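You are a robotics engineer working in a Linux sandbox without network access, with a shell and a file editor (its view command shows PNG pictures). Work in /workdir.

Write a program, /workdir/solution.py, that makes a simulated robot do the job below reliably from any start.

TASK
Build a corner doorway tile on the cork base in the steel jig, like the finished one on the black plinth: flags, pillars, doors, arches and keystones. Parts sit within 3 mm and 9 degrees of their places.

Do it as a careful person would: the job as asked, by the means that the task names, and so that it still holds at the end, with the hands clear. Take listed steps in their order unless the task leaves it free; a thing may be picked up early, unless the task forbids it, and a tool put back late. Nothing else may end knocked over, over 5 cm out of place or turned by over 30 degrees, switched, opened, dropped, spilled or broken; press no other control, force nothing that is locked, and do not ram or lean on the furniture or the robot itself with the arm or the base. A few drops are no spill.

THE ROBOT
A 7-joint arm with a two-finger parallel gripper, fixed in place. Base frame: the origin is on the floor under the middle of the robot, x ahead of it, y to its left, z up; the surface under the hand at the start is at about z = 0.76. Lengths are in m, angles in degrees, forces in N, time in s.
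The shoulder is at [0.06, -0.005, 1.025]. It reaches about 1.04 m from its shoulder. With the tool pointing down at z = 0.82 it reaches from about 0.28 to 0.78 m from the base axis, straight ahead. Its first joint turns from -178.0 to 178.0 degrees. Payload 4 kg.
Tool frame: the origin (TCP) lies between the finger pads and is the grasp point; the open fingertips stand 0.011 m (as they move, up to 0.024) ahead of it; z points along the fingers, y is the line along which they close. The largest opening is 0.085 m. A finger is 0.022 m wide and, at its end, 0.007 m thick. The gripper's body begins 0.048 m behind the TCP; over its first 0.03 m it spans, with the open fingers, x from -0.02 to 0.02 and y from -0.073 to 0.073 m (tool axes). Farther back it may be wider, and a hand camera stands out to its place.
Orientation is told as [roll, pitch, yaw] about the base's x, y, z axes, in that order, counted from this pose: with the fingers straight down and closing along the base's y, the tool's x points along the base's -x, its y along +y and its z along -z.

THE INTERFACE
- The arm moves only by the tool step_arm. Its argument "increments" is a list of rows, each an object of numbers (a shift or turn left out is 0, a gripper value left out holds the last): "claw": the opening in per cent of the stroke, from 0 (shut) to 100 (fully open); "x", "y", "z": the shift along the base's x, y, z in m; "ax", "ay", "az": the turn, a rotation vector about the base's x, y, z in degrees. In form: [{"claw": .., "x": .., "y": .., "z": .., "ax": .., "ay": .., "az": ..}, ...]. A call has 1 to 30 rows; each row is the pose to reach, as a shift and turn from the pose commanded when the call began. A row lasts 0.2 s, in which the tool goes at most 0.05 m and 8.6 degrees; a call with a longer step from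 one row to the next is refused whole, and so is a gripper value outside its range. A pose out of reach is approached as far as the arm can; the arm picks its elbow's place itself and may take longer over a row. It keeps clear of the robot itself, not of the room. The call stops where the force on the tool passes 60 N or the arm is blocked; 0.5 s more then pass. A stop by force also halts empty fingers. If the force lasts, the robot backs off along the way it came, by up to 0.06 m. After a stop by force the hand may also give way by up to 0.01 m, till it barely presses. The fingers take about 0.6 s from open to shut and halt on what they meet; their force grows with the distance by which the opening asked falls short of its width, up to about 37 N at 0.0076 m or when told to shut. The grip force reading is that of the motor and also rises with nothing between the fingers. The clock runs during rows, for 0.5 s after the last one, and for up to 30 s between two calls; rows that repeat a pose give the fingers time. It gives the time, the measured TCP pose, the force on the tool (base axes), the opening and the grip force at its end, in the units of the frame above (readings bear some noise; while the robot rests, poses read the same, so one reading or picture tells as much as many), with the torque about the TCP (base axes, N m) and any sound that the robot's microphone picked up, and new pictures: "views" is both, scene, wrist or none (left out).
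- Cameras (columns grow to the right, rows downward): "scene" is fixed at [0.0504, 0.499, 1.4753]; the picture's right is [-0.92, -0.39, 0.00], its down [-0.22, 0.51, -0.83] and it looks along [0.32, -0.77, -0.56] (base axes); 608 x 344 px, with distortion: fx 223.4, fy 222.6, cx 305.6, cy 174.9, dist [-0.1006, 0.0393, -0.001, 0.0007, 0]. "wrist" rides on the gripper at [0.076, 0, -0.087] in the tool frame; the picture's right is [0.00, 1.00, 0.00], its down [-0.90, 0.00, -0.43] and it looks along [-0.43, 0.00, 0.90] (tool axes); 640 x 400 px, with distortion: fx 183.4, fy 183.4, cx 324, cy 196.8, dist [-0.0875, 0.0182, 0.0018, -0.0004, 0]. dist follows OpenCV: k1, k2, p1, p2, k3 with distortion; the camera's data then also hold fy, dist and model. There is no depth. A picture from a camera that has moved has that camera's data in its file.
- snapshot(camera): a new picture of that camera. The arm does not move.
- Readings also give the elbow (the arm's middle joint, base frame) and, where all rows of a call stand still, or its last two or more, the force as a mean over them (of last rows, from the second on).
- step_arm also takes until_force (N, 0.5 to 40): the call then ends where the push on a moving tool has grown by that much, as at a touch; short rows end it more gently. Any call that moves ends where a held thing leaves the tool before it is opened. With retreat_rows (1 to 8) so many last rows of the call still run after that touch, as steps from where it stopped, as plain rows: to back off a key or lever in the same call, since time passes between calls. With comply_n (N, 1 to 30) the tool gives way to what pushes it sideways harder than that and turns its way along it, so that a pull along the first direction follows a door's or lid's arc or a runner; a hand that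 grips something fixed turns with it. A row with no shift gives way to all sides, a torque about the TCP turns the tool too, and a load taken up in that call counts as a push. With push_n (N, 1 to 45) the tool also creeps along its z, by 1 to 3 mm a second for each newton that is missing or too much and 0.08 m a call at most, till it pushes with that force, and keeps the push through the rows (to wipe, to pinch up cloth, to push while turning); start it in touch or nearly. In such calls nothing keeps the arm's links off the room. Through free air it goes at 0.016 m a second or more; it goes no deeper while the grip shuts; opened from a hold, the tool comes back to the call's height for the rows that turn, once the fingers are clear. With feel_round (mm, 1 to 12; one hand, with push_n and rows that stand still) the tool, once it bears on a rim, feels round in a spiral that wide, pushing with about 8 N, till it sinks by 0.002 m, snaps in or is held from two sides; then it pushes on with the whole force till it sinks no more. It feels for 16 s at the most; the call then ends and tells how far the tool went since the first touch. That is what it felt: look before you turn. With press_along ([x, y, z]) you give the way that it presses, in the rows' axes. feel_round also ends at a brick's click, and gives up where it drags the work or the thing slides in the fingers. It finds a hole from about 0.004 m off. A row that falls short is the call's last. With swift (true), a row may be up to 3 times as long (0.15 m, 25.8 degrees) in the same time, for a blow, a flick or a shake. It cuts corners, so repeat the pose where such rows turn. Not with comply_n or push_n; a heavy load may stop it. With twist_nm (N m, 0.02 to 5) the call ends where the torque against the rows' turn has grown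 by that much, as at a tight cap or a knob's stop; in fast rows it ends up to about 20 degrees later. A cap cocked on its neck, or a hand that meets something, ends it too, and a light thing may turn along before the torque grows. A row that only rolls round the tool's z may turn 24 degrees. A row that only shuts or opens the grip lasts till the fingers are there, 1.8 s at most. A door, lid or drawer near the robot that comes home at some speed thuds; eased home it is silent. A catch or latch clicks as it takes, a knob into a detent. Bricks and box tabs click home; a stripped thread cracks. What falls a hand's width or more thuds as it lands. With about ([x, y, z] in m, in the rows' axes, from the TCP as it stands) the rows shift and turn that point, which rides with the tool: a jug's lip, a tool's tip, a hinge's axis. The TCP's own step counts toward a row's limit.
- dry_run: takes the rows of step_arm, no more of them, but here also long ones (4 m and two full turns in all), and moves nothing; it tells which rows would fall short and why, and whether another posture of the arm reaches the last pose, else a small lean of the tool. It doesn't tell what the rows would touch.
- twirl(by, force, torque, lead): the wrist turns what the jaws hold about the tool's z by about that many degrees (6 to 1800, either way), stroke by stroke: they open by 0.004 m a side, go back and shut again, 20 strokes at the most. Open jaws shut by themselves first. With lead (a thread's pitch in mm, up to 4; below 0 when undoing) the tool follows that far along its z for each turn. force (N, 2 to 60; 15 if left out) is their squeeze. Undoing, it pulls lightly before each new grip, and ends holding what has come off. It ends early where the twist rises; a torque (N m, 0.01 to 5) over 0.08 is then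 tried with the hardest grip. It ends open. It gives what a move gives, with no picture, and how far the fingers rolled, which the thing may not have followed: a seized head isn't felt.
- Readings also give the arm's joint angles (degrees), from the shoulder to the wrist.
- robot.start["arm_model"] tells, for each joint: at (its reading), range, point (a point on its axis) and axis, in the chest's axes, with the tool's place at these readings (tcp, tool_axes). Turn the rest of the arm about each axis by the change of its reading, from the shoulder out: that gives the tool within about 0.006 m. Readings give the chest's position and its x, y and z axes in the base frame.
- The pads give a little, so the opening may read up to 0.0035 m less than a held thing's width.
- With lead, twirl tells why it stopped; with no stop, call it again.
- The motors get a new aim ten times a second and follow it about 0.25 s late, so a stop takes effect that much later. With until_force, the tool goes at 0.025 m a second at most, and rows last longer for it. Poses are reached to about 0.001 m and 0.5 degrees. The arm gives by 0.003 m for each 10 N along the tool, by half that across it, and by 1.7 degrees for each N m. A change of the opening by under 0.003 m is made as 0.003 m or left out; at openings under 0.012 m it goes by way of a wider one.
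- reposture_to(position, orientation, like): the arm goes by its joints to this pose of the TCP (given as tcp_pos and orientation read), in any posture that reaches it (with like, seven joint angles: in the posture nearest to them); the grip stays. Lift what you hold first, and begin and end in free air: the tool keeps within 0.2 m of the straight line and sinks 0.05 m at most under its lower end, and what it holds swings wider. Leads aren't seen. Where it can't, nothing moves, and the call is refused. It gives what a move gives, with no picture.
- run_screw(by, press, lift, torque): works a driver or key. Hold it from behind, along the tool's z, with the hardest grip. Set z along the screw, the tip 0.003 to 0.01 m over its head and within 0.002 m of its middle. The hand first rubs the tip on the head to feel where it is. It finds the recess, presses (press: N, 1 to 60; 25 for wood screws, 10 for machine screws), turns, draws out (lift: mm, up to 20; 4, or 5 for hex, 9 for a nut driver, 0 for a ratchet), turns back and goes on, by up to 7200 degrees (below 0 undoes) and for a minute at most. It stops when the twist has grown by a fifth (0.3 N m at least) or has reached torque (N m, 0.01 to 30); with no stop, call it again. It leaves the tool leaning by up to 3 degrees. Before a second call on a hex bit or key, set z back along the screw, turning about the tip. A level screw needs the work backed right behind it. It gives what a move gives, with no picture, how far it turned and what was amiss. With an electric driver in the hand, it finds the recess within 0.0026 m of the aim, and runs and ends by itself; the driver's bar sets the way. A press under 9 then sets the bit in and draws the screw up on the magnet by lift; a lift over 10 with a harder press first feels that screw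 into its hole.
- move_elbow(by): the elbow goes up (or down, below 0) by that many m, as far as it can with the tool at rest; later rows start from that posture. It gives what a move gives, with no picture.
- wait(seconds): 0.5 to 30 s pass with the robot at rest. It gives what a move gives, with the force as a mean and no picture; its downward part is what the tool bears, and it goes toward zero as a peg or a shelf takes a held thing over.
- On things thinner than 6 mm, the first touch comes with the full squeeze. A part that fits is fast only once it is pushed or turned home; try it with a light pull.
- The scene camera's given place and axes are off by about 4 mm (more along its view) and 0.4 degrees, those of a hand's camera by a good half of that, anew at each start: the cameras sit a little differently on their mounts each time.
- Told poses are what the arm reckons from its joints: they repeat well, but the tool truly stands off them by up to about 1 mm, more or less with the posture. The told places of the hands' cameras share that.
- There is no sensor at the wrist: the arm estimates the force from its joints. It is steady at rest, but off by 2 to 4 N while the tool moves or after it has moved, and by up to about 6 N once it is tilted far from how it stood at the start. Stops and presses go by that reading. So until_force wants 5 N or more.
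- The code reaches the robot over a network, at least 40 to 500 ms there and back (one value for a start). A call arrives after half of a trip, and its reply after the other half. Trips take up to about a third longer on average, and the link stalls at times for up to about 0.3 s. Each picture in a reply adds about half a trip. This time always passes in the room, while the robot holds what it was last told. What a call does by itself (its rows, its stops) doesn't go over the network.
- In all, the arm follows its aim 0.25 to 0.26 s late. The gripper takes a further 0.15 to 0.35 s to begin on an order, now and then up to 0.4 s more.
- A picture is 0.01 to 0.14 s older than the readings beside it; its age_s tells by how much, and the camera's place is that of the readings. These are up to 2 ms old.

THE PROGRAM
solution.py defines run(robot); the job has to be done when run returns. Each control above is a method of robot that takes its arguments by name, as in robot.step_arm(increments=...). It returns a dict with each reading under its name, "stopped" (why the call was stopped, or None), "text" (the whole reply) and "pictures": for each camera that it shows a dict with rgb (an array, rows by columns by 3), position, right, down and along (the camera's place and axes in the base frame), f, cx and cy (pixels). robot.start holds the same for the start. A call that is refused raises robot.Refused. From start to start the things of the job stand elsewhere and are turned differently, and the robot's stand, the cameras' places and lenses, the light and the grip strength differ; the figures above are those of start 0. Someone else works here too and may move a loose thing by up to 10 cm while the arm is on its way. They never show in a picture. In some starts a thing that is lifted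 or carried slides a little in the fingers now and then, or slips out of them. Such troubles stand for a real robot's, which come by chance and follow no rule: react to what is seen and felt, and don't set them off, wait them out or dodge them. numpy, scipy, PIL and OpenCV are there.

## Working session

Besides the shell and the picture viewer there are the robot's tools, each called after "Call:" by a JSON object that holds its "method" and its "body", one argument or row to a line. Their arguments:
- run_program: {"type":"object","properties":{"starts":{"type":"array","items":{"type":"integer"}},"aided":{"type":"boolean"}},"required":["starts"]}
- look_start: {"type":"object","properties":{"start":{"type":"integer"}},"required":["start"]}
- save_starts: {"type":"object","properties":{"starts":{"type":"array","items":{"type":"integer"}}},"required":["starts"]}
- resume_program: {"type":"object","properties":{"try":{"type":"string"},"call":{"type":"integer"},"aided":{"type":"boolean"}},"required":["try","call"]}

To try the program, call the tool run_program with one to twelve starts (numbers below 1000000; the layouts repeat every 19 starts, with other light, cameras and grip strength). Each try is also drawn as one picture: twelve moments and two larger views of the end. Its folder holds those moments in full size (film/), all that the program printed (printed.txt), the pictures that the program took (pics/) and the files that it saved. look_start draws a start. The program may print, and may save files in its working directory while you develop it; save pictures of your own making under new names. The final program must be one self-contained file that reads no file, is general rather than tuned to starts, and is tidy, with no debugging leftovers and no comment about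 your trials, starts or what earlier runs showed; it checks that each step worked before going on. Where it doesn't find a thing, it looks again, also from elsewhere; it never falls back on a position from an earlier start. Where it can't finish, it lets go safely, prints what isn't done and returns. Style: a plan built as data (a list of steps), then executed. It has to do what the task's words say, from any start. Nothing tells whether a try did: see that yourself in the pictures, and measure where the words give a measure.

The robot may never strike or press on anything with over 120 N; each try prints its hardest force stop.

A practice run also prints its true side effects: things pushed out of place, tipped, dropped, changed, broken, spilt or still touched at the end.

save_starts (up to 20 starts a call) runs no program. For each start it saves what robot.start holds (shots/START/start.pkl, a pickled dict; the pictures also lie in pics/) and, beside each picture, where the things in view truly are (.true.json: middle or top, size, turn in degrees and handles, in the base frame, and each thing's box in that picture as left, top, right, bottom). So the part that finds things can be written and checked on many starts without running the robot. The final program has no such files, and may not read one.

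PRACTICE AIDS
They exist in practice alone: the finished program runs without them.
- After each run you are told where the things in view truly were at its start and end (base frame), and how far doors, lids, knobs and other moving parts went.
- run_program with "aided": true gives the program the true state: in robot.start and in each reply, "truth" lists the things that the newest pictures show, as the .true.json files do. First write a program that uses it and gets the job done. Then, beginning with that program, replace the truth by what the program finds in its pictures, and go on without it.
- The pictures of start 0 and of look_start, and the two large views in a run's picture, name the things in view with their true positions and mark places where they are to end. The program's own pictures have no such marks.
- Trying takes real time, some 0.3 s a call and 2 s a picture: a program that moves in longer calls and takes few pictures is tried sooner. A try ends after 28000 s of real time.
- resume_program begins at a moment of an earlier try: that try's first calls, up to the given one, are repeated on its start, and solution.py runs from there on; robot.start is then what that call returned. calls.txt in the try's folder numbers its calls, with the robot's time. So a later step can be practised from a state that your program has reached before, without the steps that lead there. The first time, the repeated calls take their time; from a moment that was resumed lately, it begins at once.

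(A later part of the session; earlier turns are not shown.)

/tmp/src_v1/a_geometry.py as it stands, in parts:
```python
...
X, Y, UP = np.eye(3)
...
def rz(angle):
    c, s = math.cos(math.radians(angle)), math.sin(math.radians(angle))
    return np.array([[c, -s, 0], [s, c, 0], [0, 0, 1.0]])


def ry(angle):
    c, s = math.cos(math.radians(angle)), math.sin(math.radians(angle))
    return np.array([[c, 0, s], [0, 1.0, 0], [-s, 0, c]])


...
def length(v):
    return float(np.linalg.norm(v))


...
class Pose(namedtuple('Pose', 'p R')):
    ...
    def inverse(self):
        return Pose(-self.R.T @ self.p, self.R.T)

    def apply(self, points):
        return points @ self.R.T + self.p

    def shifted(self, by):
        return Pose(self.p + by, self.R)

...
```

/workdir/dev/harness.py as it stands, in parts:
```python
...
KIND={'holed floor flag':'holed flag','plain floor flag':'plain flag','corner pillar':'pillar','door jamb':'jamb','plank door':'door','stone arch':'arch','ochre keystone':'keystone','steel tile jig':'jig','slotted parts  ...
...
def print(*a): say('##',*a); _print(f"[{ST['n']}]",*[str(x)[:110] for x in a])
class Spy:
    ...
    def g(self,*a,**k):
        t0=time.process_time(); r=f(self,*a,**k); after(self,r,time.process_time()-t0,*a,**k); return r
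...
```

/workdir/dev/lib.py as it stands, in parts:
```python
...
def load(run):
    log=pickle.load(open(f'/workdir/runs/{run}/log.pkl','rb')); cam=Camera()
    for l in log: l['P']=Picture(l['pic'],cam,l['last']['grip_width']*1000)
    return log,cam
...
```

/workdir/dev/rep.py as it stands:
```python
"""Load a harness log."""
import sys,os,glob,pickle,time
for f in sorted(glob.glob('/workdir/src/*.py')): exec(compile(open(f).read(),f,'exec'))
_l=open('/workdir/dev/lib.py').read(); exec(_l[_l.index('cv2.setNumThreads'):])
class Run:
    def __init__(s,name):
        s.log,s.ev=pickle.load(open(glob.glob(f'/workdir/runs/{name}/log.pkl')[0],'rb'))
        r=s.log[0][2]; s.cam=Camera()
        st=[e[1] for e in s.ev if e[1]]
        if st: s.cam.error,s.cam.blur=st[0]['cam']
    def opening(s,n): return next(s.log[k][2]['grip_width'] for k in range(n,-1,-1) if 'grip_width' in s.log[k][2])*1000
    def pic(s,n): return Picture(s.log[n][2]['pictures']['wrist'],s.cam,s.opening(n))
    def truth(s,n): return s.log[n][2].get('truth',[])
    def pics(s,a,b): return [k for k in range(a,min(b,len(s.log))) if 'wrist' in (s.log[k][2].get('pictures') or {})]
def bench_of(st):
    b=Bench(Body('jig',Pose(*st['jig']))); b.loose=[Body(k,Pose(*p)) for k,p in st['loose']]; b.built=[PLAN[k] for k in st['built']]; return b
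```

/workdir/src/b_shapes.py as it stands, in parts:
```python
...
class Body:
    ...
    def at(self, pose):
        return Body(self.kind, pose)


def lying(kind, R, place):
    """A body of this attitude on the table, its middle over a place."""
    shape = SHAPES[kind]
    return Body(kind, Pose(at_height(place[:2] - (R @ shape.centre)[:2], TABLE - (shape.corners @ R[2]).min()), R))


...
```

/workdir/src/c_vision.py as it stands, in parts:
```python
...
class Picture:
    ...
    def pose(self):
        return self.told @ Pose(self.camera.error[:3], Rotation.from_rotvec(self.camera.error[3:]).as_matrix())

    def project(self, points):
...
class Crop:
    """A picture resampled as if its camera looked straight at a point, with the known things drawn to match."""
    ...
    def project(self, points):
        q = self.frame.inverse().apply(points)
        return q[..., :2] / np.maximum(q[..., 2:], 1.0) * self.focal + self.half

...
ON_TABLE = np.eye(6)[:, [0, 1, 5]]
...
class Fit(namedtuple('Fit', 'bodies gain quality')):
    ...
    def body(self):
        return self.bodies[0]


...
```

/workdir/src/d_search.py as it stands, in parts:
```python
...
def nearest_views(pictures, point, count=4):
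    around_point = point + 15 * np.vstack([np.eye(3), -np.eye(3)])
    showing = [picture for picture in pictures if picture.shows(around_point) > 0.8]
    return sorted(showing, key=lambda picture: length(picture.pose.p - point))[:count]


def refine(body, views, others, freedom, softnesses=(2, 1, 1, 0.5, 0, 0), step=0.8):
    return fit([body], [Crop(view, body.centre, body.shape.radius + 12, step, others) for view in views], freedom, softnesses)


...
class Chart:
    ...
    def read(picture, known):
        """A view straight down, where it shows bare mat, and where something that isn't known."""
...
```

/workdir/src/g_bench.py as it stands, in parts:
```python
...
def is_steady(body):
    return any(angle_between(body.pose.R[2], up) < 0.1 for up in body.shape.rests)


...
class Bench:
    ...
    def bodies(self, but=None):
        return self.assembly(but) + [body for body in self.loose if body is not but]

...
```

Call:
{"method": "run_program", "body": {
  "starts": [342,344,347,348,351,354],
  "aided": true
}}

```text
start 342: the program ran to its end; ended at 1451 s after 786 calls; force stops 0; side effects: none; picture: runs/022_start342/film.png
truly, at the start (base frame, m): holed floor flag middle [0.737, -0.218, 0.764], turned -71.0 degrees; holed floor flag middle [0.372, -0.244, 0.764], turned 50.0 degrees; holed floor flag middle [0.651, -0.204, 0.764], turned -179.0 degrees; plain floor flag middle [0.445, -0.176, 0.764], turned -29.0 degrees; corner pillar middle [0.288, -0.418, 0.798], turned 59.0 degrees; door jamb middle [0.421, -0.369, 0.788], turned -46.0 degrees; door jamb middle [0.315, -0.385, 0.788], turned 18.0 degrees; plank door middle [0.38, -0.479, 0.795], turned -174.0 degrees; plank door middle [0.375, -0.437, 0.795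], turned -174.0 degrees; stone arch middle [0.625, -0.089, 0.774], turned 121.0 degrees; stone arch middle [0.259, -0.355, 0.774], turned 82.0 degrees; ochre keystone middle [0.591, -0.175, 0.768], turned -66.0 degrees; ochre keystone middle [0.665, -0.317, 0.768], turned -60.0 degrees; finished sample tile middle [0.728, -0.056, 0.818], turned -135.0 degrees; steel tile jig middle [0.527, -0.286, 0.777], turned -135.0 degrees; rough plaster cast middle [0.608, -0.396, 0.766], turned -135.0 degrees
truly, at the end (base frame, m): holed floor flag middle [0.554, -0.286, 0.776], turned -135.0 degrees; holed floor flag middle [0.527, -0.259, 0.776], turned -45.0 degrees; holed floor flag middle [0.527, -0.314, 0.776], turned 134.0 degrees; plain floor flag middle [0.5, -0.286, 0.776], turned -136.0 degrees; corner pillar middle [0.567, -0.286, 0.819], turned -135.0 degrees; door jamb middle [0.527, -0.327, 0.809], turned -135.0 degrees; door jamb middle [0.527, -0.246, 0.809], turned 135.0 degrees; plank door middle [0.547, -0.267, 0.811], turned 135.0 degrees; stone arch middle [0.541, -0.313, 0.843], turned -135.0 degrees; stone arch middle [0.541, -0.261, 0.843], turned 135.0 degrees; ochre keystone middle [0.546, -0.267, 0.853], turned -46.0 degrees; ochre keystone middle [0.546, -0.307, 0.853], turned -135.0 degrees; steel tile jig middle [0.527, -0.286, 0.777], turned -135.0 degrees; rough plaster cast middle [0.608, -0.396, 0.766], turned -135.0 degrees; slotted parts holder middle [0.378, -0.457, 0.769], turned -173.0 degrees; stirring rod middle [0.594, -0.488, 0.763], turned -45.0 degrees
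[142] corner flag: DROP TEST
[224] corner pillar: DROP TEST
[328] first door: DROP TEST
[416] first door: the door is not where it was
[486] second door: the door is not where it was
[651] first keystone: DROP TEST
[786] The tile is built.
calls 786 sim 1451s real 1570s cpu 305s feels 1
TRUTH all seated | peak force 8

start 344: the program ran to its end; ended at 1341 s after 728 calls; force stops 0; side effects: none; picture: runs/022_start344/film.png
truly, at the start (base frame, m): holed floor flag middle [0.356, -0.612, 0.764], turned 57.0 degrees; holed floor flag middle [0.206, -0.648, 0.764], turned -4.0 degrees; holed floor flag middle [0.294, -0.479, 0.764], turned -90.0 degrees; plain floor flag middle [0.132, -0.408, 0.764], turned -107.0 degrees; corner pillar middle [-0.186, -0.417, 0.798], turned -101.0 degrees; door jamb middle [0.013, -0.539, 0.788], turned -44.0 degrees; door jamb middle [0.224, -0.527, 0.788], turned -150.0 degrees; plank door middle [-0.104, -0.505, 0.795], turned 172.0 degrees; plank door middle [-0.098, -0.464, 0.795], turned 172.0 degrees; stone arch middle [0.001, -0.398, 0.774], turned -46.0 degrees; stone arch middle [0.068, -0.392, 0.774], turned 116.0 degrees; ochre keystone middle [0.215, -0.588, 0.768], turned 110.0 degrees; ochre keystone middle [0.298, -0.552, 0.768], turned -63.0 degrees; finished sample tile middle [0.425, -0.505, 0.818], turned 180.0 degrees; steel tile jig middle [0.12, -0.525, 0.777], turned 180.0 degrees
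truly, at the end (base frame, m): holed floor flag middle [0.139, -0.544, 0.776], turned 179.0 degrees; holed floor flag middle [0.101, -0.544, 0.776], turned 89.0 degrees; holed floor flag middle [0.139, -0.506, 0.776], turned -90.0 degrees; plain floor flag middle [0.1, -0.506, 0.776], turned 180.0 degrees; corner pillar middle [0.148, -0.553, 0.819], turned 180.0 degrees; door jamb middle [0.148, -0.497, 0.809], turned 91.0 degrees; door jamb middle [0.091, -0.553, 0.809], turned -180.0 degrees; plank door middle [0.12, -0.553, 0.811], turned -180.0 degrees; stone arch middle [0.148, -0.517, 0.843], turned 90.0 degrees; stone arch middle [0.112, -0.553, 0.843], turned 180.0 degrees; ochre keystone middle [0.12, -0.553, 0.853], turned -179.0 degrees; ochre keystone middle [0.148, -0.525, 0.853], turned -90.0 degrees; steel tile jig middle [0.12, -0.525, 0.777], turned 180.0 degrees; rough plaster cast middle [0.1, -0.66, 0.766], turned 180.0 degrees; slotted parts holder middle [-0.101, -0.483, 0.769], turned 173.0 degrees; stirring rod middle [0.025, -0.715, 0.763], turned -90.0 degrees
[87] first jamb flag: DROP TEST
[311] second jamb: DROP TEST
[436] first door: DROP TEST
[608] second arch: DROP TEST
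[728] The tile is built.
calls 728 sim 1340s real 1425s cpu 248s feels 2
TRUTH all seated | peak force 7

start 347: the program ran to its end; ended at 3294 s after 1357 calls; force stops 0; side effects: none; picture: runs/022_start347/film.png
truly, at the start (base frame, m): holed floor flag middle [0.457, -0.651, 0.764], turned -7.0 degrees; holed floor flag middle [0.361, -0.643, 0.764], turned -161.0 degrees; holed floor flag middle [0.382, -0.435, 0.764], turned -99.0 degrees; plain floor flag middle [0.424, -0.56, 0.764], turned -107.0 degrees; corner pillar middle [0.01, -0.405, 0.798], turned -155.0 degrees; door jamb middle [-0.101, -0.361, 0.788], turned -178.0 degrees; door jamb middle [0.122, -0.375, 0.788], turned -70.0 degrees; plank door middle [0.046, -0.51, 0.795], turned 144.0 degrees; plank door middle [0.071, -0.477, 0.795], turned 144.0 degrees; stone arch middle [0.231, -0.401, 0.774], turned 163.0 degrees; stone arch middle [0.07, -0.378, 0.774], turned -102.0 degrees; ochre keystone middle [0.16, -0.414, 0.768], turned 76.0 degrees; ochre keystone middle [0.478, -0.592, 0.768], turned -136.0 degrees; finished sample tile middle [0.575, -0.505, 0.818], turned 180.0 degrees; steel tile jig middle [0.27, -0.525, 0.777], turned 180.0 degrees
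truly, at the end (base frame, m): holed floor flag middle [0.289, -0.545, 0.776], turned 180.0 degrees; holed floor flag middle [0.25, -0.544, 0.776], turned 90.0 degrees; holed floor flag middle [0.289, -0.506, 0.776], turned -90.0 degrees; plain floor flag middle [0.251, -0.507, 0.776], turned -180.0 degrees; corner pillar middle [0.298, -0.554, 0.819], turned 180.0 degrees; door jamb middle [0.298, -0.497, 0.809], turned 90.0 degrees; door jamb middle [0.241, -0.554, 0.809], turned 180.0 degrees; plank door middle [0.298, -0.525, 0.811], turned 91.0 degrees; stone arch middle [0.261, -0.554, 0.843], turned 180.0 degrees; stone arch middle [0.298, -0.517, 0.843], turned 90.0 degrees; ochre keystone middle [0.419, -0.496, 0.767], turned 20.0 degrees; ochre keystone middle [0.478, -0.592, 0.768], turned -136.0 degrees; finished sample tile middle [0.575, -0.505, 0.818], turned 180.0 degrees; steel tile jig middle [0.27, -0.525, 0.777], turned 180.0 degrees; rough plaster cast middle [0.25, -0.66, 0.766], turned -180.0 degrees; open tile box middle [0.65, -0.655, 0.777], turned 180.0 degrees
[76] inner flag: a loose part has moved
[201] corner flag: DROP TEST
[389] first door: DROP TEST
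[538] first arch: DROP TEST
[590] first arch: the arch lay where the jaws could not take it
[719] first keystone: DROP TEST
[826] regrasp first keystone
[872] regrasp first keystone
[916] regrasp first keystone
[957] regrasp first keystone
[1002] regrasp first keystone
[1048] regrasp first keystone
[1088] regrasp first keystone
[1131] regrasp first keystone
[1174] regrasp first keystone
[1214] regrasp first keystone
[1261] regrasp first keystone
[1304] regrasp first keystone
[1349] regrasp first keystone
[1356] Stopped: the first keystone failed again and again.
[1357] Not done: first keystone, second keystone
calls 1357 sim 3293s real 4423s cpu 335s feels 42
TRUTH first keystone 11.2mm 1 tilt 78; second keystone 42.9mm 87 tilt 78 | peak force 10

start 348: the program ran to its end; ended at 3785 s after 1390 calls; force stops 0; side effects: none; picture: runs/022_start348/film.png
truly, at the start (base frame, m): holed floor flag middle [0.428, -0.386, 0.764], turned -133.0 degrees; holed floor flag middle [0.215, -0.401, 0.764], turned -167.0 degrees; holed floor flag middle [0.28, -0.391, 0.764], turned -123.0 degrees; plain floor flag middle [0.36, -0.408, 0.764], turned -6.0 degrees; corner pillar middle [0.429, -0.562, 0.798], turned 61.0 degrees; door jamb middle [-0.088, -0.406, 0.788], turned 163.0 degrees; door jamb middle [0.358, -0.499, 0.788], turned 129.0 degrees; plank door middle [0.043, -0.55, 0.795], turned 170.0 degrees; plank door middle [0.05, -0.509, 0.795], turned 170.0 degrees; stone arch middle [0.089, -0.437, 0.774], turned -20.0 degrees; stone arch middle [0.105, -0.389, 0.774], turned -177.0 degrees; ochre keystone middle [0.49, -0.505, 0.768], turned 172.0 degrees; ochre keystone middle [0.366, -0.351, 0.768], turned 57.0 degrees
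truly, at the end (base frame, m): holed floor flag middle [0.289, -0.544, 0.776], turned -180.0 degrees; holed floor flag middle [0.289, -0.506, 0.776], turned -89.0 degrees; holed floor flag middle [0.251, -0.544, 0.776], turned 90.0 degrees; plain floor flag middle [0.251, -0.506, 0.776], turned 180.0 degrees; corner pillar middle [0.298, -0.554, 0.819], turned 180.0 degrees; door jamb middle [0.241, -0.553, 0.809], turned -180.0 degrees; door jamb middle [0.298, -0.496, 0.809], turned 90.0 degrees; plank door middle [0.269, -0.554, 0.811], turned -180.0 degrees; plank door middle [0.298, -0.524, 0.811], turned -90.0 degrees; stone arch middle [0.262, -0.554, 0.843], turned -180.0 degrees; stone arch middle [0.35, -0.555, 0.774], turned 85.0 degrees; ochre keystone middle [0.49, -0.505, 0.768], turned 172.0 degrees; ochre keystone middle [0.366, -0.351, 0.768], turned 57.0 degrees; steel tile jig middle [0.27, -0.525, 0.777], turned 180.0 degrees; slotted parts holder middle [0.046, -0.53, 0.769], turned 172.0 degrees; rough plaster cast middle [0.25, -0.66, 0.766], turned 180.0 degrees
[194] first jamb: DROP TEST
[326] first door: DROP TEST
[415] second door: the door is not where it was
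[503] first arch: the arch is not where it was
[554] first arch: DROP TEST
[612] second arch: the arch is not in the fingers as it should be
[709] second arch: no arch is in sight
[807] second arch: no arch is in sight
[905] second arch: no arch is in sight
[1002] second arch: no arch is in sight
[1099] second arch: no arch is in sight
[1195] second arch: no arch is in sight
[1292] second arch: no arch is in sight
[1389] Stopped: the second arch failed again and again.
[1390] Not done: second arch, first keystone, second keystone
calls 1390 sim 3785s real 4918s cpu 2195s feels 2
TRUTH second arch 51.8mm 90 tilt 0; first keystone 239.7mm 57 tilt 0; second keystone 205.1mm 33 tilt 0 | peak force 13

start 351: the program ran to its end; ended at 3750 s after 1245 calls; force stops 0; side effects: none; picture: runs/022_start351/film.png
truly, at the start (base frame, m): holed floor flag middle [0.322, -0.534, 0.764], turned 78.0 degrees; holed floor flag middle [0.322, -0.455, 0.764], turned -52.0 degrees; holed floor flag middle [0.405, -0.497, 0.764], turned -166.0 degrees; plain floor flag middle [0.433, -0.7, 0.764], turned 142.0 degrees; corner pillar middle [-0.132, -0.501, 0.798], turned -55.0 degrees; door jamb middle [0.395, -0.615, 0.788], turned -80.0 degrees; door jamb middle [0.123, -0.492, 0.788], turned 148.0 degrees; plank door middle [-0.02, -0.569, 0.795], turned 176.0 degrees; plank door middle [-0.016, -0.528, 0.795], turned 176.0 degrees; stone arch middle [0.155, -0.423, 0.774], turned 42.0 degrees; stone arch middle [0.037, -0.452, 0.774], turned -126.0 degrees; ochre keystone middle [0.219, -0.467, 0.768], turned 168.0 degrees; ochre keystone middle [0.317, -0.612, 0.768], turned 50.0 degrees; steel tile jig middle [0.22, -0.575, 0.777], turned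 -180.0 degrees; slotted parts holder middle [-0.018, -0.549, 0.769], turned 176.0 degrees; rough plaster cast middle [0.2, -0.71, 0.766], turned -180.0 degrees
truly, at the end (base frame, m): holed floor flag middle [0.201, -0.594, 0.776], turned 90.0 degrees; holed floor flag middle [0.239, -0.556, 0.776], turned -90.0 degrees; holed floor flag middle [0.239, -0.594, 0.776], turned -180.0 degrees; plain floor flag middle [0.201, -0.556, 0.776], turned 180.0 degrees; corner pillar middle [0.249, -0.604, 0.819], turned -180.0 degrees; door jamb middle [0.249, -0.547, 0.809], turned 90.0 degrees; door jamb middle [0.191, -0.604, 0.809], turned 180.0 degrees; plank door middle [0.219, -0.604, 0.811], turned 180.0 degrees; plank door middle [0.249, -0.575, 0.811], turned -90.0 degrees; stone arch middle [0.212, -0.604, 0.843], turned 180.0 degrees; stone arch middle [0.199, -0.565, 0.795], turned 104.0 degrees; ochre keystone middle [0.219, -0.467, 0.768], turned 168.0 degrees; ochre keystone middle [0.317, -0.612, 0.768], turned 50.0 degrees; steel tile jig middle [0.22, -0.575, 0.777], turned 180.0 degrees; slotted parts holder middle [-0.018, -0.548, 0.769], turned 176.0 degrees; rough plaster cast middle [0.2, -0.71, 0.766], turned -180.0 degrees
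[84] inner flag: DROP TEST
[289] first jamb: DROP TEST
[468] second arch: DROP TEST
[564] second arch: no arch is in sight
[661] second arch: no arch is in sight
[758] second arch: no arch is in sight
[856] second arch: no arch is in sight
[953] second arch: no arch is in sight
[1049] second arch: no arch is in sight
[1147] second arch: no arch is in sight
[1244] Stopped: the second arch failed again and again.
[1245] Not done: second arch, first keystone, second keystone
calls 1245 sim 3750s real 4764s cpu 2162s feels 0
TRUTH second arch 51.8mm 90 tilt 0; first keystone 129.2mm 50 tilt 0; second keystone 115.2mm 40 tilt 0 | peak force 5

start 354: the program ran to its end; ended at 1320 s after 765 calls; force stops 0; side effects: none; picture: runs/022_start354/film.png
truly, at the start (base frame, m): holed floor flag middle [0.215, -0.272, 0.764], turned 155.0 degrees; holed floor flag middle [0.306, -0.189, 0.764], turned -94.0 degrees; holed floor flag middle [0.428, -0.081, 0.764], turned -9.0 degrees; plain floor flag middle [0.546, -0.229, 0.764], turned -3.0 degrees; corner pillar middle [0.271, -0.252, 0.798], turned 149.0 degrees; door jamb middle [0.199, -0.463, 0.788], turned -70.0 degrees; door jamb middle [0.397, -0.143, 0.788], turned 75.0 degrees; plank door middle [0.262, -0.411, 0.795], turned -147.0 degrees; plank door middle [0.239, -0.376, 0.795], turned -147.0 degrees; stone arch middle [0.321, -0.345, 0.774], turned 170.0 degrees; stone arch middle [0.474, -0.029, 0.774], turned 137.0 degrees; ochre keystone middle [0.548, -0.121, 0.768], turned -64.0 degrees; ochre keystone middle [0.63, -0.17, 0.768], turned -41.0 degrees; steel tile jig middle [0.421, -0.251, 0.777], turned -135.0 degrees; slotted parts holder middle [0.251, -0.393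, 0.769], turned -147.0 degrees; rough plaster cast middle [0.502, -0.361, 0.766], turned -135.0 degrees
truly, at the end (base frame, m): holed floor flag middle [0.448, -0.251, 0.776], turned -135.0 degrees; holed floor flag middle [0.421, -0.278, 0.776], turned 135.0 degrees; holed floor flag middle [0.421, -0.224, 0.776], turned -45.0 degrees; plain floor flag middle [0.394, -0.251, 0.776], turned -134.0 degrees; corner pillar middle [0.461, -0.251, 0.819], turned -135.0 degrees; door jamb middle [0.421, -0.211, 0.809], turned 135.0 degrees; door jamb middle [0.421, -0.291, 0.809], turned -135.0 degrees; plank door middle [0.441, -0.271, 0.811], turned -135.0 degrees; plank door middle [0.441, -0.231, 0.811], turned 135.0 degrees; stone arch middle [0.436, -0.277, 0.843], turned -135.0 degrees; stone arch middle [0.436, -0.225, 0.843], turned 135.0 degrees; ochre keystone middle [0.441, -0.231, 0.853], turned -45.0 degrees; ochre keystone middle [0.441, -0.271, 0.853], turned 43.0 degrees; steel tile jig middle [0.421, -0.251, 0.777], turned -135.0 degrees; rough plaster cast middle [0.502, -0.361, 0.766], turned -135.0 degrees; slotted parts holder middle [0.251, -0.394, 0.769], turned -147.0 degrees
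[178] corner flag: DROP TEST
[355] first door: DROP TEST
[446] first door: a loose part has moved
[569] second arch: DROP TEST
[673] first keystone: DROP TEST
[765] The tile is built.
calls 765 sim 1320s real 1498s cpu 275s feels 1
TRUTH all seated | peak force 5
```

```bash
cd /workdir; echo 347; awk -F'[][ ]' '$2>=719 && $2<=880' runs/022_start347/diag.txt | grep -v "  sits\|  jig q" | cut -c1-200 | head -30; echo 348;  awk -F'[][ ]' '$2>=600 && $2<=709' runs/022_start348/diag.txt | grep -v "  jig q\|sits.*flag" | cut -c1-170 | head -40; echo 351;  awk -F'[][ ]' '$2>=468 && $2<=564' runs/022_start351/diag.txt | grep -v "  sits\|  jig q" | cut -c1-170 | head -20
```

```text
347
[719 1562s] ## first keystone: DROP TEST
[759 1632s]   suspects [19. -3. 27.] [-191.  117.    7.] [-1. 37. 33.] [-43. -16.  38.] [-18.  -1.  50.] [ -5. -30.  23.]
[767 1657s]     id keystone q 0.44 g 1209 [23. -3. 11.] [ 0. -1.  0.]
[767 1657s]     id keystone q 0.77 g 2772 [22. -4. 30.] [ 1.  -0.1 -0.1]
[767 1657s] survey 24s cpu missing [] built 11 cam [ 1.6  2.2  1.1 -0.1  0.1  0.1] 1.10 [('key', 22, -4, 30, 97)]
[767 1657s] == first keystone 1.1s at [22. -4. 30.] r 554 up [ 1.  -0.1 -0.1] slack 4 turn: close [0. 1. 0.] slants 40 57 -> up [0. 0. 1.] at [120.   0.   8.]
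[774 1687s]   examine q 0.81 moved [ 0.7 -0.1  1. ] 6.3 truth d [-1.3  0.6 -1.6] yaw 2.4 tilt 0
[780 1699s]   took w 20.9 hold-nominal [0.  0.  0.4]
[783 1709s]   hold same [0. 0.] -0.0 to seat [-119.9   28.2  -70.2] truth d [1.2 0.4 0.6] yaw -2.3 tilt 101
[787 1716s] == first keystone 0.1s at [120.   0.   8.] r 533 up [0. 0. 1.] slack 7 direct lean 0
[793 1726s]   examine q 0.71 moved [2.6 0.5 0. ] 0.8 truth d [-0.  -0.3 -1. ] yaw -179.2 tilt 78
[796 1732s]   took w 21.2 hold-nominal [0.1 0.  0.1]
[798 1736s]   hold CHANGED [0.2 1.4] 1.0 to seat [ 0.3  0.1 27.5] truth d [-0.  -0.3  1.2] yaw 177.9 tilt 77
[805 1764s]   FEEL 1.5 from [-0.4 -0.7 10.8] went [ 0.8 -0.4  0.2] 19s
[808 1767s]   hold same [0. 0.] 0.0 to seat [ 0.8 -0.2 27.8] truth d [-0.4  0.   0.5] yaw 179.8 tilt 76
[815 1794s]   FEEL 2.0 from [-0.1 -0.6 10.5] went [-0.3  0.9  0.1] 19s
[818 1796s]   hold same [0. 0.] -0.0 to seat [ 0.5  0.4 28.7] truth d [0.  0.3 0.7] yaw 179.1 tilt 76
[825 1824s]   FEEL 2.5 from [ 0.7 -0.3 10.5] went [-2.2 -1.  -0.1] 19s
[826 1825s] ## regrasp first keystone
[828 1831s]   hold same [0. 0.] -0.0 to seat [150.3  58.3 -71.3] truth d [-0.8 -0.6  0.8] yaw 179.9 tilt 76
[832 1839s] == first keystone 0.1s at [-150.  -30.    8.] r 612 up [0. 0. 1.] slack 7 direct lean 0
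[839 1850s]   examine q 0.69 moved [-0.1  0.4  0. ] 0.3 truth d [-0.3 -0.2 -1. ] yaw -179.7 tilt 78
[842 1856s]   took w 20.9 hold-nominal [-0.5  0.  -0.3]
[844 1861s]   hold same [-0. -0.] 0.0 to seat [-0.9 -0.  29.9] truth d [-0.7 -0.5 -0.4] yaw -179.8 tilt 78
[851 1888s]   FEEL 1.5 from [ 1.  -0.5 12.6] went [-0.  -0.4  0.2] 19s
[854 1891s]   hold CHANGED [0.3 1.1] 1.1 to seat [ 0.   0.3 26.8] truth d [-0.7  0.4  0.3] yaw 179.9 tilt 78
[861 1918s]   FEEL 2.0 from [ 0.9 -0.3 10.9] went [-0.3  1.1  0.2] 19s
[864 1921s]   hold same [0. 0.] -0.0 to seat [ 0.8 -0.2 28.6] truth d [-0.5 -0.2  0.3] yaw 180.0 tilt 77
[871 1948s]   FEEL 2.5 from [ 0.3 -0.2 10.4] went [-2.5  0.3 -0.6] 19s
[872 1950s] ## regrasp first keystone
348
[600 988s]   examine q 0.74 moved [-0.1 -0.1  0. ] 0.2 truth d [-1.4 -1.   0.6] yaw -0.2 tilt 0
[606 995s]   took w 18.7 hold-nominal [-0.4  0.   0.2]
[608 1001s]   hold CHANGED [1.5 9.6] 4.9 to seat [-0.1 -0.3 35.1] truth d [-1.6  5.5 -7.3] yaw -1.3 tilt 0
[612 1007s]   FEEL 1.5 from [ 0.8 -1.1 15.4] went [-0.2 -0.2 -4.4] 2s
[612 1007s] ## second arch: the arch is not in the fingers as it should be
[653 1056s]   sits corner pillar q 0.58 [0. 0. 0.] 0.0 
[653 1056s]   sits first jamb q 0.53 [0. 0. 0.] 0.0 
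[653 1056s]   sits second jamb q 0.64 [0. 0. 0.] 0.0 
[653 1056s]   sits first door q 0.47 [0. 0. 0.] 0.0 
[653 1056s]   sits second door q 0.50 [0. 0. 0.] 0.0 
[653 1056s]   sits first arch q 0.73 [0. 0. 0.] 0.0 
[653 1056s]   sits second arch q -1.65 [0. 0. 0.] 0.0 
[653 1056s]   suspects [-80.  27.   9.] [198. 114.   5.] [184. 184.   6.] [ 1. 38. 37.] [-49.  30.  12.] [-48. -24.  11.]
[653 1056s]     id arch q 0.49 g 4823 [-80.  31.  13.] [ 0.  0. -1.]
[661 1078s]     id arch q 0.47 g 5320 [-80.  31.  13.] [ 0.  0. -1.]
[661 1078s]     id arch q 0.46 g 5287 [-80.  31.  14.] [ 0. -0. -1.]
[709 1321s]     id arch q 0.25 g 2447 [-80.  31.  13.] [0. 0. 1.]
[709 1321s]     id arch q 0.26 g 3264 [-292.  -49.   13.] [0. 0. 1.]
[709 1321s]     id arch q 0.26 g 2963 [-295.   -4.   13.] [0. 0. 1.]
[709 1321s]     id arch q 0.28 g 3588 [-296.  -49.   13.] [0. 0. 1.]
[709 1321s]     id arch q 0.28 g 3602 [-295.  -49.   13.] [0. 0. 1.]
[709 1321s]     id arch q 0.25 g 3279 [-307.  -49.   13.] [0. 0. 1.]
[709 1321s]     id arch q 0.26 g 3307 [-307.  -49.   13.] [0. 0. 1.]
[709 1321s] survey 247s cpu missing ['arch'] built 10 cam [-0.6  0.  -1.5 -0.  -0.3 -0. ] 0.80 []
[709 1321s] ## second arch: no arch is in sight
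351
[468 844s] ## second arch: DROP TEST
[508 896s]   suspects [15.  2. 27.] [-32.  -9.  64.] [-199.  115.    7.] [ 27. -32.  28.] [-1. 37. 33.] [-48.  28.  12.]
[564 1166s]     id arch q 0.26 g 3336 [-293.  -49.   14.] [0. 0. 1.]
[564 1166s]     id arch q 0.26 g 3450 [-296.  -49.   14.] [0. 0. 1.]
[564 1166s]     id arch q 0.26 g 3450 [-296.  -49.   14.] [0. 0. 1.]
[564 1166s] survey 255s cpu missing ['arch'] built 10 cam [ 1.4 -0.3  1.2  0.   0.2  0.2] 0.65 []
[564 1166s] ## second arch: no arch is in sight
```

```bash
cd /workdir; cat > dev/peek.py <<'E'
"""peek.py out (RUN n0 n1 x y z)...: crops of the pictures n0..n1 about a place in the jig's frame"""
exec(open('/workdir/dev/rep.py').read())
rows=[]; a=sys.argv[2:]
for name,n0,n1,x,y,z in zip(*[iter(a)]*6):
    R=Run(name); st=[e[1] for e in R.ev if e[1] and e[1]['n']<=int(n1)][-1]; J=Pose(*st['jig']); P=J.apply(np.array([x,y,z],float)); row=[]
    for n in R.pics(int(n0),int(n1)+1)[:4]:
        p=R.pic(n); c=Crop(p,P,45,.3); px=p.project(c.frame.apply(c.rays*length(P-p.pose.p))); row.append(cv2.resize(cv2.remap(p.data['rgb'],px,None,cv2.INTER_CUBIC),(280,280)))
        T=[t for t in R.truth(n) if length(np.array(t['centre'])*1000-P)<25 and t['name'] in KIND]
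    print(name,[(t['name'],J.inverse().apply(np.array(t['centre'])*1000).round(),t['yaw'],t['tilt']) for t in T])
    rows.append(np.hstack(row+[row[0]*0]*(4-len(row))))
cv2.imwrite(sys.argv[1],np.vstack(rows)[...,::-1])
E
python3 dev/peek.py /tmp/p.png 022_start348 654 661 -80 30 13 022_start351 509 516 21 -10 33 022_start347 760 767 22 -4 28 022_start347 788 793 122 0 8
```

```text
022_start348 [('stone arch', array([-79.,  31.,  14.]), 85.0, 180)]
022_start351 [('plain floor flag', array([ 20., -19.,  16.]), 180.0, 0), ('stone arch', array([ 22., -10.,  35.]), 104.0, 180)]
022_start347 [('plain floor flag', array([ 19., -19.,  16.]), -180.0, 0), ('ochre keystone', array([23., -4., 29.]), 159.0, 0)]
022_start347 [('ochre keystone', array([118.,  -0.,   7.]), 20.0, 78)]
```

View /tmp/p.png

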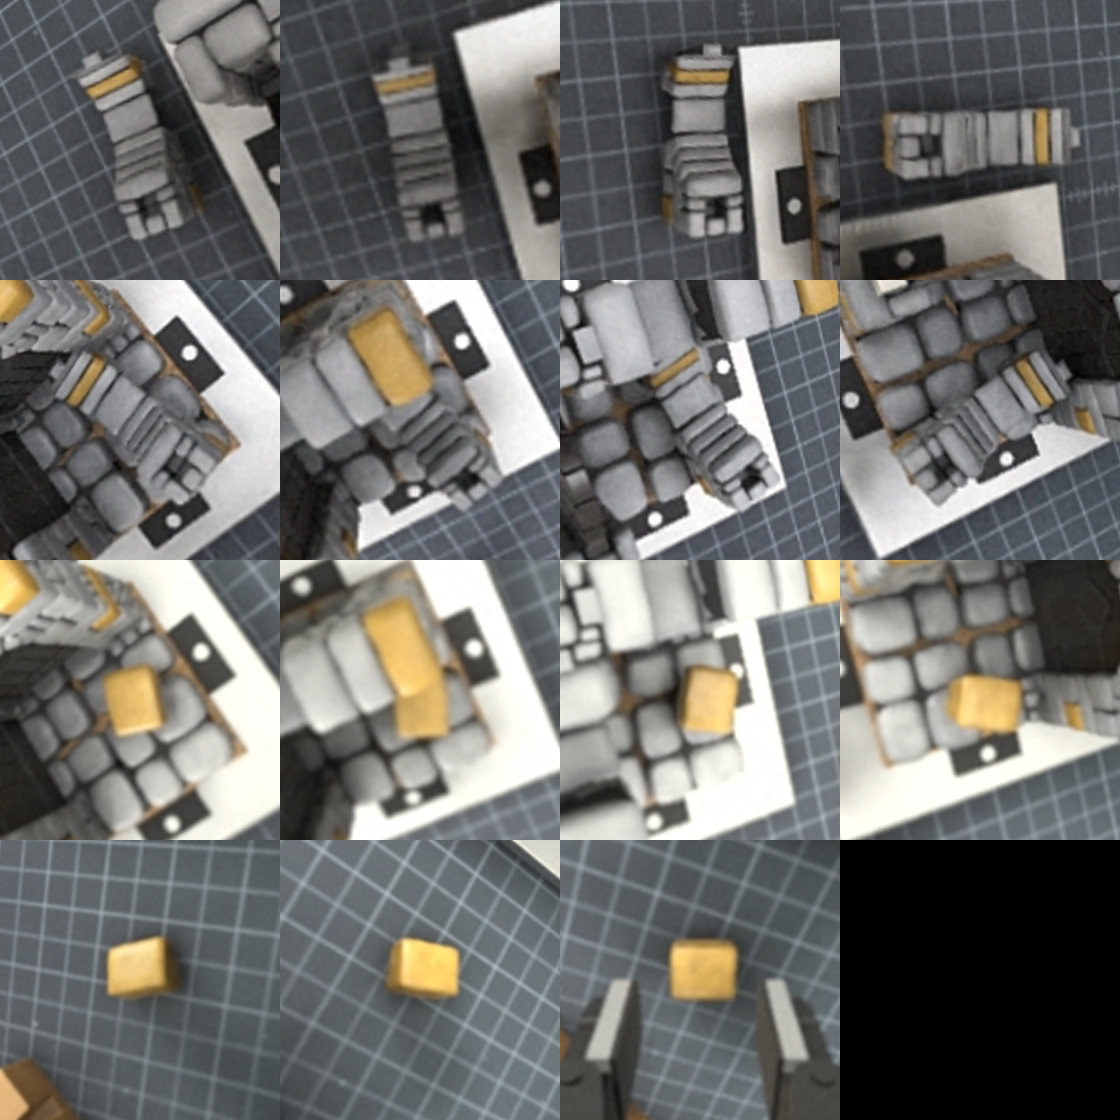

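```bash
cd /workdir; ls -t dev/learn*.py data | head -20; cat $(ls -t dev/learn*.py | head -1); cat dev/pack.py; head -c 900 src/y_patterns.py; tail -12 src/y_patterns.py | cut -c1-200
```

```text
dev/learn2.py
dev/learn.py

data:
tex_door.pkl
tex_jamb.pkl
tex_pillar.pkl
tex_plain flag.pkl
tex_holed flag.pkl
more_door_hand.pkl
more_jamb_hand.pkl
more_pillar_hand.pkl
more_holed flag_hand.pkl
more_plain flag_hand.pkl
poses_holed flag.pkl
poses_plain flag.pkl
more_holed flag_015e.pkl
holds_015.pkl
more_door_014.pkl
v1
"""learn2.py KIND...: relearn with fixed poses from obs_ + more_ files."""
import sys; kinds=sys.argv[1:]; LIB=1
exec(open('/workdir/dev/learn.py').read()); load_tex()
for kind in kinds:
    OBS=pickle.load(open(f'/workdir/data/obs_{kind}.pkl','rb'))
    for o,p in zip(OBS,pickle.load(open(f'/workdir/data/poses_{kind}.pkl','rb'))): o['pose']=p
    MORE=[o for f in sorted(glob.glob(f'/workdir/data/more_{kind}_*.pkl')) for o in pickle.load(open(f,'rb'))]
    sh=SHAPES[kind]; col=initial(sh); sh.paint(col)
    for it in range(7):
        col,w=update(kind,OBS+MORE,col,.12)
        col=mirrored(kind,col,w)
        sh.paint(col)
    for O in (OBS,MORE):
        if O: print(kind,len(O),np.percentile([fit([Body(kind,o['pose'])],[o['crop']],ON_TABLE,()).quality for o in O],[5,50,95]))
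    pickle.dump((sh.skin,col,w),open(f'/workdir/data/tex_{kind}.pkl','wb')); cv2.imwrite(f'/tmp/tex_{kind}.png',faces(kind))
"""Quantise the learned patterns and write src/b2_patterns.py."""
import glob,pickle,textwrap
for f in ['/workdir/src/a_geometry.py','/workdir/src/b_shapes.py']: exec(open(f).read())
from scipy.cluster.vq import kmeans2
K=('plain flag','holed flag','pillar','jamb','door','arch'); C=[]
for k in K:
    skin,col,w=pickle.load(open(f'/workdir/data/tex_{k}.pkl','rb')); C.append(col[cKDTree(skin).query(SHAPES[k].skin)[1]])
A=np.vstack(C); F=np.c_[np.log(A[:,0]+.25)/.09,(lambda w:w/(1+2.5*w)/.025)(A[:,1]/(A[:,0]+.25))]
cen,lab=kmeans2(F.astype(float),24,iter=40,minit='++',seed=1)
pal=np.array([A[lab==k].mean(0) for k in range(len(cen))]); order=np.lexsort((pal[:,0],pal[:,1]/pal[:,0]>.35)); pal=pal[order]; lab=np.argsort(order)[lab]
print('rms',np.sqrt(((F-cen[order][lab])**2).mean(0)))
blob=base64.b85encode(bz2.compress(lab.astype(np.uint8).tobytes(),9)).decode(); print(len(blob))
P=textwrap.fill(', '.join(f'({a:.2f},_{b:.2f})' for a,b in pal),120,initial_indent='    ',subsequent_indent='    ').replace('_',' ')
open('/workdir/src/y_patterns.py','w').write(f'''

# ---------------------------------------------------------------- the look of the parts
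# The stones, joints and planks of each part: one palette index for each point of its skin, packed.

PATTERNED = {K}
PALETTE = np.float32([
{P}])
PATTERNS = """
'''+'\n'.join(blob[i:i+120] for i in range(0,len(blob),120))+'''
"""


def paint_parts():
    colours = PALETTE[np.frombuffer(bz2.decompress(base64.b85decode(''.join(PATTERNS.split()))), np.uint8)]
    ends = np.cumsum([len(SHAPES[kind].skin) for kind in PATTERNED])
    for kind, own in zip(PATTERNED, np.split(colours, ends)):
        SHAPES[kind].paint(own)


paint_parts()
''')


# ---------------------------------------------------------------- the look of the parts
# The stones, joints and planks of each part: one palette index for each point of its skin, packed.

PATTERNED = ('plain flag', 'holed flag', 'pillar', 'jamb', 'door', 'arch')
PALETTE = np.float32([
    (0.36, 0.05), (0.51, 0.06), (0.57, 0.14), (0.65, 0.17), (0.66, 0.09), (0.78, 0.10), (0.79, 0.18), (0.90, 0.12),
    (1.04, 0.13), (1.18, 0.15), (1.29, 0.44), (1.32, 0.17), (1.45, 0.19), (1.60, 0.21), (1.74, 0.23), (1.74, 0.42),
    (1.88, 0.25), (2.07, 0.27), (2.44, 0.39), (0.60, 0.37), (0.94, 0.53), (1.15, 0.93), (1.43, 1.14), (1.82, 1.43)])
PATTERNS = """
LRx4!F+o`-Q(4IYsrUdd=kNf3|Nq4h0AMaW(UIr8_n=<*0f+$G-1DfkX8XGGyL5f`LzlycHn3@sl=?B#D%&SRA4A(5ovUQn_U^Ra$9grrownk|aan2Z_2;&<
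MJSt8wAZ=sH<@;BGOH*))wpIzbm<+se7W-8jTP(ZzV}1z;if=B2#881gHJ+8K@wB-5CNx>lOjp#0Sz!EJt7eV(4!?r1W6DR5u+lJfl(nKQxhXoKz_hy#<!_P
7BGHty+&z%UCi*$}LDNXI!NUM!)Dv<nVx4rO2owSZZ2`I#Xq)V5PCsH%_2fKf>-vrwS4oAT>V#
"""


def paint_parts():
    colours = PALETTE[np.frombuffer(bz2.decompress(base64.b85decode(''.join(PATTERNS.split()))), np.uint8)]
    ends = np.cumsum([len(SHAPES[kind].skin) for kind in PATTERNED])
    for kind, own in zip(PATTERNED, np.split(colours, ends)):
        SHAPES[kind].paint(own)


paint_parts()
```

```bash
cd /workdir; cat dev/learn.py | cut -c1-220; ls data; python3 - <<'E'
import pickle,numpy as np
for k in ('plain flag','holed flag','pillar','jamb','door','arch'):
    skin,col,w=pickle.load(open(f'/workdir/data/tex_{k}.pkl','rb')); lo=skin[:,2]<.5
    print(k,len(skin),'weak share',(w<.1*np.median(w)).mean().round(2),'bottom w/median',(np.median(w[lo])/np.median(w)).round(2),'bottom colour',col[lo].mean(0).round(2),col[lo].std(0).round(2))
E
```

```text
exec(open('/workdir/dev/lib.py').read())
def initial(sh):
    beyond=sh.skin@sh.planes[:,:3].T+sh.planes[:,3]
    k=np.argmin([beyond[:,own].max(-1) for _,own in sh.pieces],axis=0)
    return sh.colours[[sh.pieces[i][1].start for i in k]].copy()
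def update(kind,OBS,col,smooth=0.0):
    sh=SHAPES[kind]; tree=cKDTree(sh.skin); n=len(sh.skin); acc=np.zeros((5,n))
    for o in OBS:
        if o.get('q',1)<o.get('qmin',0): continue
        c=o['crop']; b=Body(kind,o['pose']); L=c.draw(c.behind,[b]); own=(L.near>c.behind.near)&c.valid
        if own.sum()<30: continue
        sides,w,pr=L.side.ravel(),c.valid.ravel(),12/c.step**2
        g=np.clip((np.bincount(sides,w*c.seen[...,0].ravel())+pr)/(np.bincount(sides,w*blur(L.colour[...,0],c.blur).ravel())+pr),.5,1.6)
        G=np.float32(g)[L.side]; pred=blur(L.colour*G[...,None],c.blur)
        P=c.frame.apply(c.rays[own]/L.near[own][:,None]); pts=b.pose.inverse().apply(P)
        dist,idx=tree.query(pts,k=3); k=np.exp(-dist**2/.35)+1e-9; k/=k.sum(1,keepdims=True)
        ry_=np.clip(np.log((c.seen[...,0]+.15)/(pred[...,0]+.15)),-.6,.6)[own]+.25*np.log(G[own])
        rw=np.clip(c.seen[...,1]/(c.seen[...,0]+.1)-pred[...,1]/(pred[...,0]+.1),-.5,.5)[own]
        W=1/(c.blur*c.step)**3*o.get('w',1)
        if b.glow: k=k*(pts[:,2:]>21)
        for j,v in enumerate((np.ones(len(pts)),ry_,rw)): acc[j]+=W*np.bincount(idx.ravel(),(k*v[:,None]).ravel(),n)
    w0=np.percentile(acc[0][acc[0]>0],60)*.04
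    y=col[:,0]*np.exp(acc[1]/(acc[0]+w0)); r=col[:,1]/col[:,0]+acc[2]/(acc[0]+w0)
    d,nb=tree.query(sh.skin,k=9); kk=np.exp(-d**2/1.2); kk/=kk.sum(1,keepdims=True)
    y=np.clip(np.exp((1-smooth)*np.log(y)+smooth*(np.log(y)[nb]*kk).sum(1)),.25,2.7); r=np.clip(.7*r+.3*(r[nb]*kk).sum(1),0.08,1.0)
    return np.c_[y,y*r].astype(np.float32),acc[0]/w0
def mirrored(kind,col,w):
    sh=SHAPES[kind]; tree=cKDTree(sh.skin); num=0; den=0
    for m in {'door':([1,1,1],[-1,1,1],[1,-1,1],[-1,-1,1]),'holed flag':([1,1,1],[1,1,-1]),'plain flag':([1,1,1],[1,1,-1])}.get(kind,[[1,1,1]]):
        k=tree.query((sh.skin-sh.centre)*m+sh.centre)[1]; num=num+col[k]*(w[k,None]+.05); den=den+w[k,None]+.05
    return np.float32(num/den)
def refit(kind,OBS,soft):
    for o in OBS:
        f=fit([Body(kind,o['pose'])],[o['crop']],ON_TABLE,soft); o['pose']=f.bodies[0].pose; o['q']=f.quality
    m=np.median([o['q'] for o in OBS])
    for o in OBS: o['qmin']=m-.2
def offsets(OBS):
    return np.array([np.r_[(o['truth'].inverse()@o['pose']).p[:2],turn_between(o['truth'].R,o['pose'].R)[2]] for o in OBS])
def pin(kind,OBS,apply=True):
    A=[];b=[];e=offsets(OBS)
    for o,v in zip(OBS,e):
        d=o['truth'].inverse().apply(o['crop'].frame.p)-SHAPES[kind].centre; A+=[[1,0,d[0]/d[2]],[0,1,d[1]/d[2]]]; b+=list(v[:2])
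    A,b=np.array(A),np.array(b); w=np.repeat([o['tool'].R[2,2]<-.99 for o in OBS],2)*1.0; w0=w.copy()
    for _ in range(5):
        x=np.linalg.lstsq(A*w[:,None],b*w,rcond=None)[0]; w=w0/np.sqrt(1+((b-A@x)/.7)**2)
    r=(b-A@x).reshape(-1,2); yaw=np.median(e[:,2]); v=w0[::2]>0
    if apply:
        for o,d,a in zip(OBS,r,e[:,2]): o['pose']=o['truth']@level_pose(*d,0,a-yaw)
    return 'off',x[:2],round(yaw,2),'radial',round(x[2],2),'sd',1.48*np.median(np.abs(r[v]),0),round(1.48*np.median(np.abs(e[v,2]-yaw)),2)
def faces(kind,scale=5):
    sh=SHAPES[kind]; ims=[]; pat=sh.pattern
    grid=sh.low+sh.pitch/2*np.moveaxis(np.indices(pat.shape[:3]),0,-1); ins=sh.outside_by(grid)<.3
    for ax,sg in ((2,-1),(2,1),(0,-1),(1,-1),(0,1),(1,1)):
        v,m=np.moveaxis(pat,ax,0)[::sg],np.moveaxis(ins,ax,0)[::sg]; im=np.take_along_axis(v,m.argmax(0)[None,...,None],0)[0]*m.any(0)[...,None]
        y,w=im[...,0].T[::-1],im[...,1].T[::-1]; w=w-.14*y
        ims.append(cv2.copyMakeBorder(cv2.resize(np.clip(np.dstack([y-w*.6,y+w*.1,y+w*.5])*95,0,255).astype(np.uint8),None,fx=scale/2,fy=scale/2,interpolation=cv2.INTER_CUBIC),3,3,3,3,0))
    h=max(i.shape[0] for i in ims); return np.hstack([cv2.copyMakeBorder(i,0,h-i.shape[0],0,0,0) for i in ims])
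if not globals().get('LIB'):
  for kind in sys.argv[1:]:
    OBS=pickle.load(open(f'/workdir/data/obs_{kind}.pkl','rb')); sh=SHAPES[kind]; col=initial(sh); sh.paint(col)
    for it in range(7):
        if kind not in ('keystone','holder'): col,w=update(kind,OBS,col,.12); col=mirrored(kind,col,w); sh.paint(col)
        else: w=None
        if it in (0,2,4,6):
            refit(kind,OBS,[1,.5,0] if it==0 else [0,0,0])
            print(kind,it,'q',np.percentile([o['q'] for o in OBS],[5,50,95]),*pin(kind,OBS),flush=True)
            if w is None: break
    pickle.dump((sh.skin,col,w),open(f'/workdir/data/tex_{kind}.pkl','wb')); pickle.dump([o['pose'] for o in OBS],open(f'/workdir/data/poses_{kind}.pkl','wb'))
    cv2.imwrite(f'/tmp/tex_{kind}.png',faces(kind))
holds_015.pkl
more_door_014.pkl
more_door_hand.pkl
more_holed flag_015e.pkl
more_holed flag_hand.pkl
more_jamb_hand.pkl
more_pillar_hand.pkl
more_plain flag_hand.pkl
obs_arch.pkl
obs_door.pkl
obs_holder.pkl
obs_holed flag.pkl
obs_jamb.pkl
obs_keystone.pkl
obs_pillar.pkl
obs_plain flag.pkl
poses_arch.pkl
poses_door.pkl
poses_holed flag.pkl
poses_jamb.pkl
poses_keystone.pkl
poses_pillar.pkl
poses_plain flag.pkl
tex_arch.pkl
tex_door.pkl
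tex_holed flag.pkl
tex_jamb.pkl
tex_keystone.pkl
tex_pillar.pkl
tex_plain flag.pkl
v1
plain flag 3520 weak share 0.37 bottom w/median 0.0 bottom colour [1.63 0.21] [0.4  0.05]
holed flag 3610 weak share 0.0 bottom w/median 0.24 bottom colour [1.55 0.2 ] [0.4  0.05]
pillar 6826 weak share 0.03 bottom w/median 0.0 bottom colour [1.54 0.22] [0.47 0.07]
jamb 4468 weak share 0.06 bottom w/median 0.0 bottom colour [1.6  0.22] [0.44 0.07]
door 5914 weak share 0.04 bottom w/median 0.05 bottom colour [0.65 0.12] [0.11 0.02]
arch 5522 weak share 0.17 bottom w/median 0.0 bottom colour [1.69 0.24] [0.38 0.06]
```

```bash
cd /workdir; cp -r data data_bak2; cat > dev/harvest2.py <<'E'
exec(open('/workdir/dev/rep.py').read())
OUT={}
def add(body,views,others,w=1):
    for v in views: OUT.setdefault(body.kind,[]).append(dict(crop=Crop(v,body.centre,body.shape.radius+5,.6,others),pose=body.pose,w=w))
for d in sorted(glob.glob('/workdir/runs/018_*')+glob.glob('/workdir/runs/022_*')+glob.glob('/workdir/runs/017_*')):
    if '317' in d: continue
    R=Run(d.split('/')[-1])
    for e in R.ev:
        if e[0]!='examine': continue
        st=e[1]; b=bench_of(st); body=Body(e[2][0],Pose(*e[2][1]))
        if body.kind not in ('arch','jamb','pillar') or body.tilt<45 or not is_steady(body): continue
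        views=nearest_views([R.pic(n) for n in R.pics(st['n']-9,st['n']+1)[-3:]],body.centre); others=[x for x in b.bodies() if length(x.centre-body.centre)>12]
        q=refine(body,views,others,ON_TABLE,()).quality
        if q>.5: add(body,views,others); print(d[-3:],body.kind[:3],body.pose.R[2].round(),f'{q:.2f}',end=' | ')
    if d.endswith('022_start348') or d.endswith('022_start351'):
        st=[e[1] for e in R.ev if e[0]=='survey'][-1]; b=bench_of(st); J=b.jig.pose; on=d.endswith('351')
        t=[t for n in R.pics(st['n']-60,st['n']) for t in R.truth(n) if t['name']=='stone arch' and t['tilt']>170][-1]; c=np.array(t['centre'])*1000
        views=nearest_views([R.pic(n) for n in R.pics(*((654,712) if not on else (490,570)))],c,8)
        fs=[refine((lambda g:g.at(g.pose.shifted(19.6*on*UP)))(lying('arch',rz(t['yaw']+a)@ry(180),c)),views,b.bodies(),ON_TABLE) for a in (0,180)]
        f=max(fs,key=merit); print('\nupside down',[x.quality for x in fs],f.body.centre-c,len(views))
        if not on: add(f.body,views,b.bodies(),3)
        else: pickle.dump(tuple(f.body.pose),open('/tmp/arch351.pkl','wb'))
for k,v in OUT.items(): pickle.dump(v,open(f'/workdir/data/more_{k}_lying.pkl','wb')); print(k,len(v))
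E
export OMP_NUM_THREADS=1 OPENBLAS_NUM_THREADS=1; python3 dev/harvest2.py 2>&1 | tail -12 | cut -c1-900; python3 dev/learn2.py arch jamb pillar; python3 -c "
import cv2,numpy as np
I=[cv2.imread(f'/tmp/tex_{k}.png') for k in ('arch','jamb')]; w=max(i.shape[1] for i in I)
cv2.imwrite('/tmp/p.png',np.vstack([cv2.copyMakeBorder(i,0,0,0,w-i.shape[1],0) for i in I]))"
```

```text
315 jam [0. 1. 0.] 0.60 | 308 jam [-1.  0.  0.] 0.65 | 314 pil [0. 1. 0.] 0.55 | 314 arc [0. 1. 0.] 0.64 | 314 arc [0. 1. 0.] 0.68 | 318 jam [ 0. -1.  0.] 0.70 | 318 jam [ 0. -1.  0.] 0.72 | 318 arc [ 0. -1.  0.] 0.55 | 318 arc [ 0. -1.  0.] 0.61 | 318 arc [0. 1. 0.] 0.67 | 318 arc [0. 1. 0.] 0.64 | 328 pil [ 0. -1.  0.] 0.65 | 328 pil [ 0. -1.  0.] 0.64 | 329 arc [0. 1. 0.] 0.64 | 344 jam [-1.  0.  0.] 0.67 | 
upside down [np.float32(0.28157926), np.float32(0.47037017)] [ 0.95  0.99 -0.6 ] 8

upside down [np.float32(0.04869725), np.float32(0.20735541)] [ 0.78 -1.04 -2.  ] 8
jamb 14
pillar 8
arch 29
arch 248 [0.68 0.79 0.88]
arch 29 [0.59 0.67 0.75]
jamb 230 [0.61 0.75 0.83]
jamb 18 [0.5  0.67 0.77]
pillar 111 [0.57 0.71 0.84]
pillar 12 [0.46 0.64 0.71]
```

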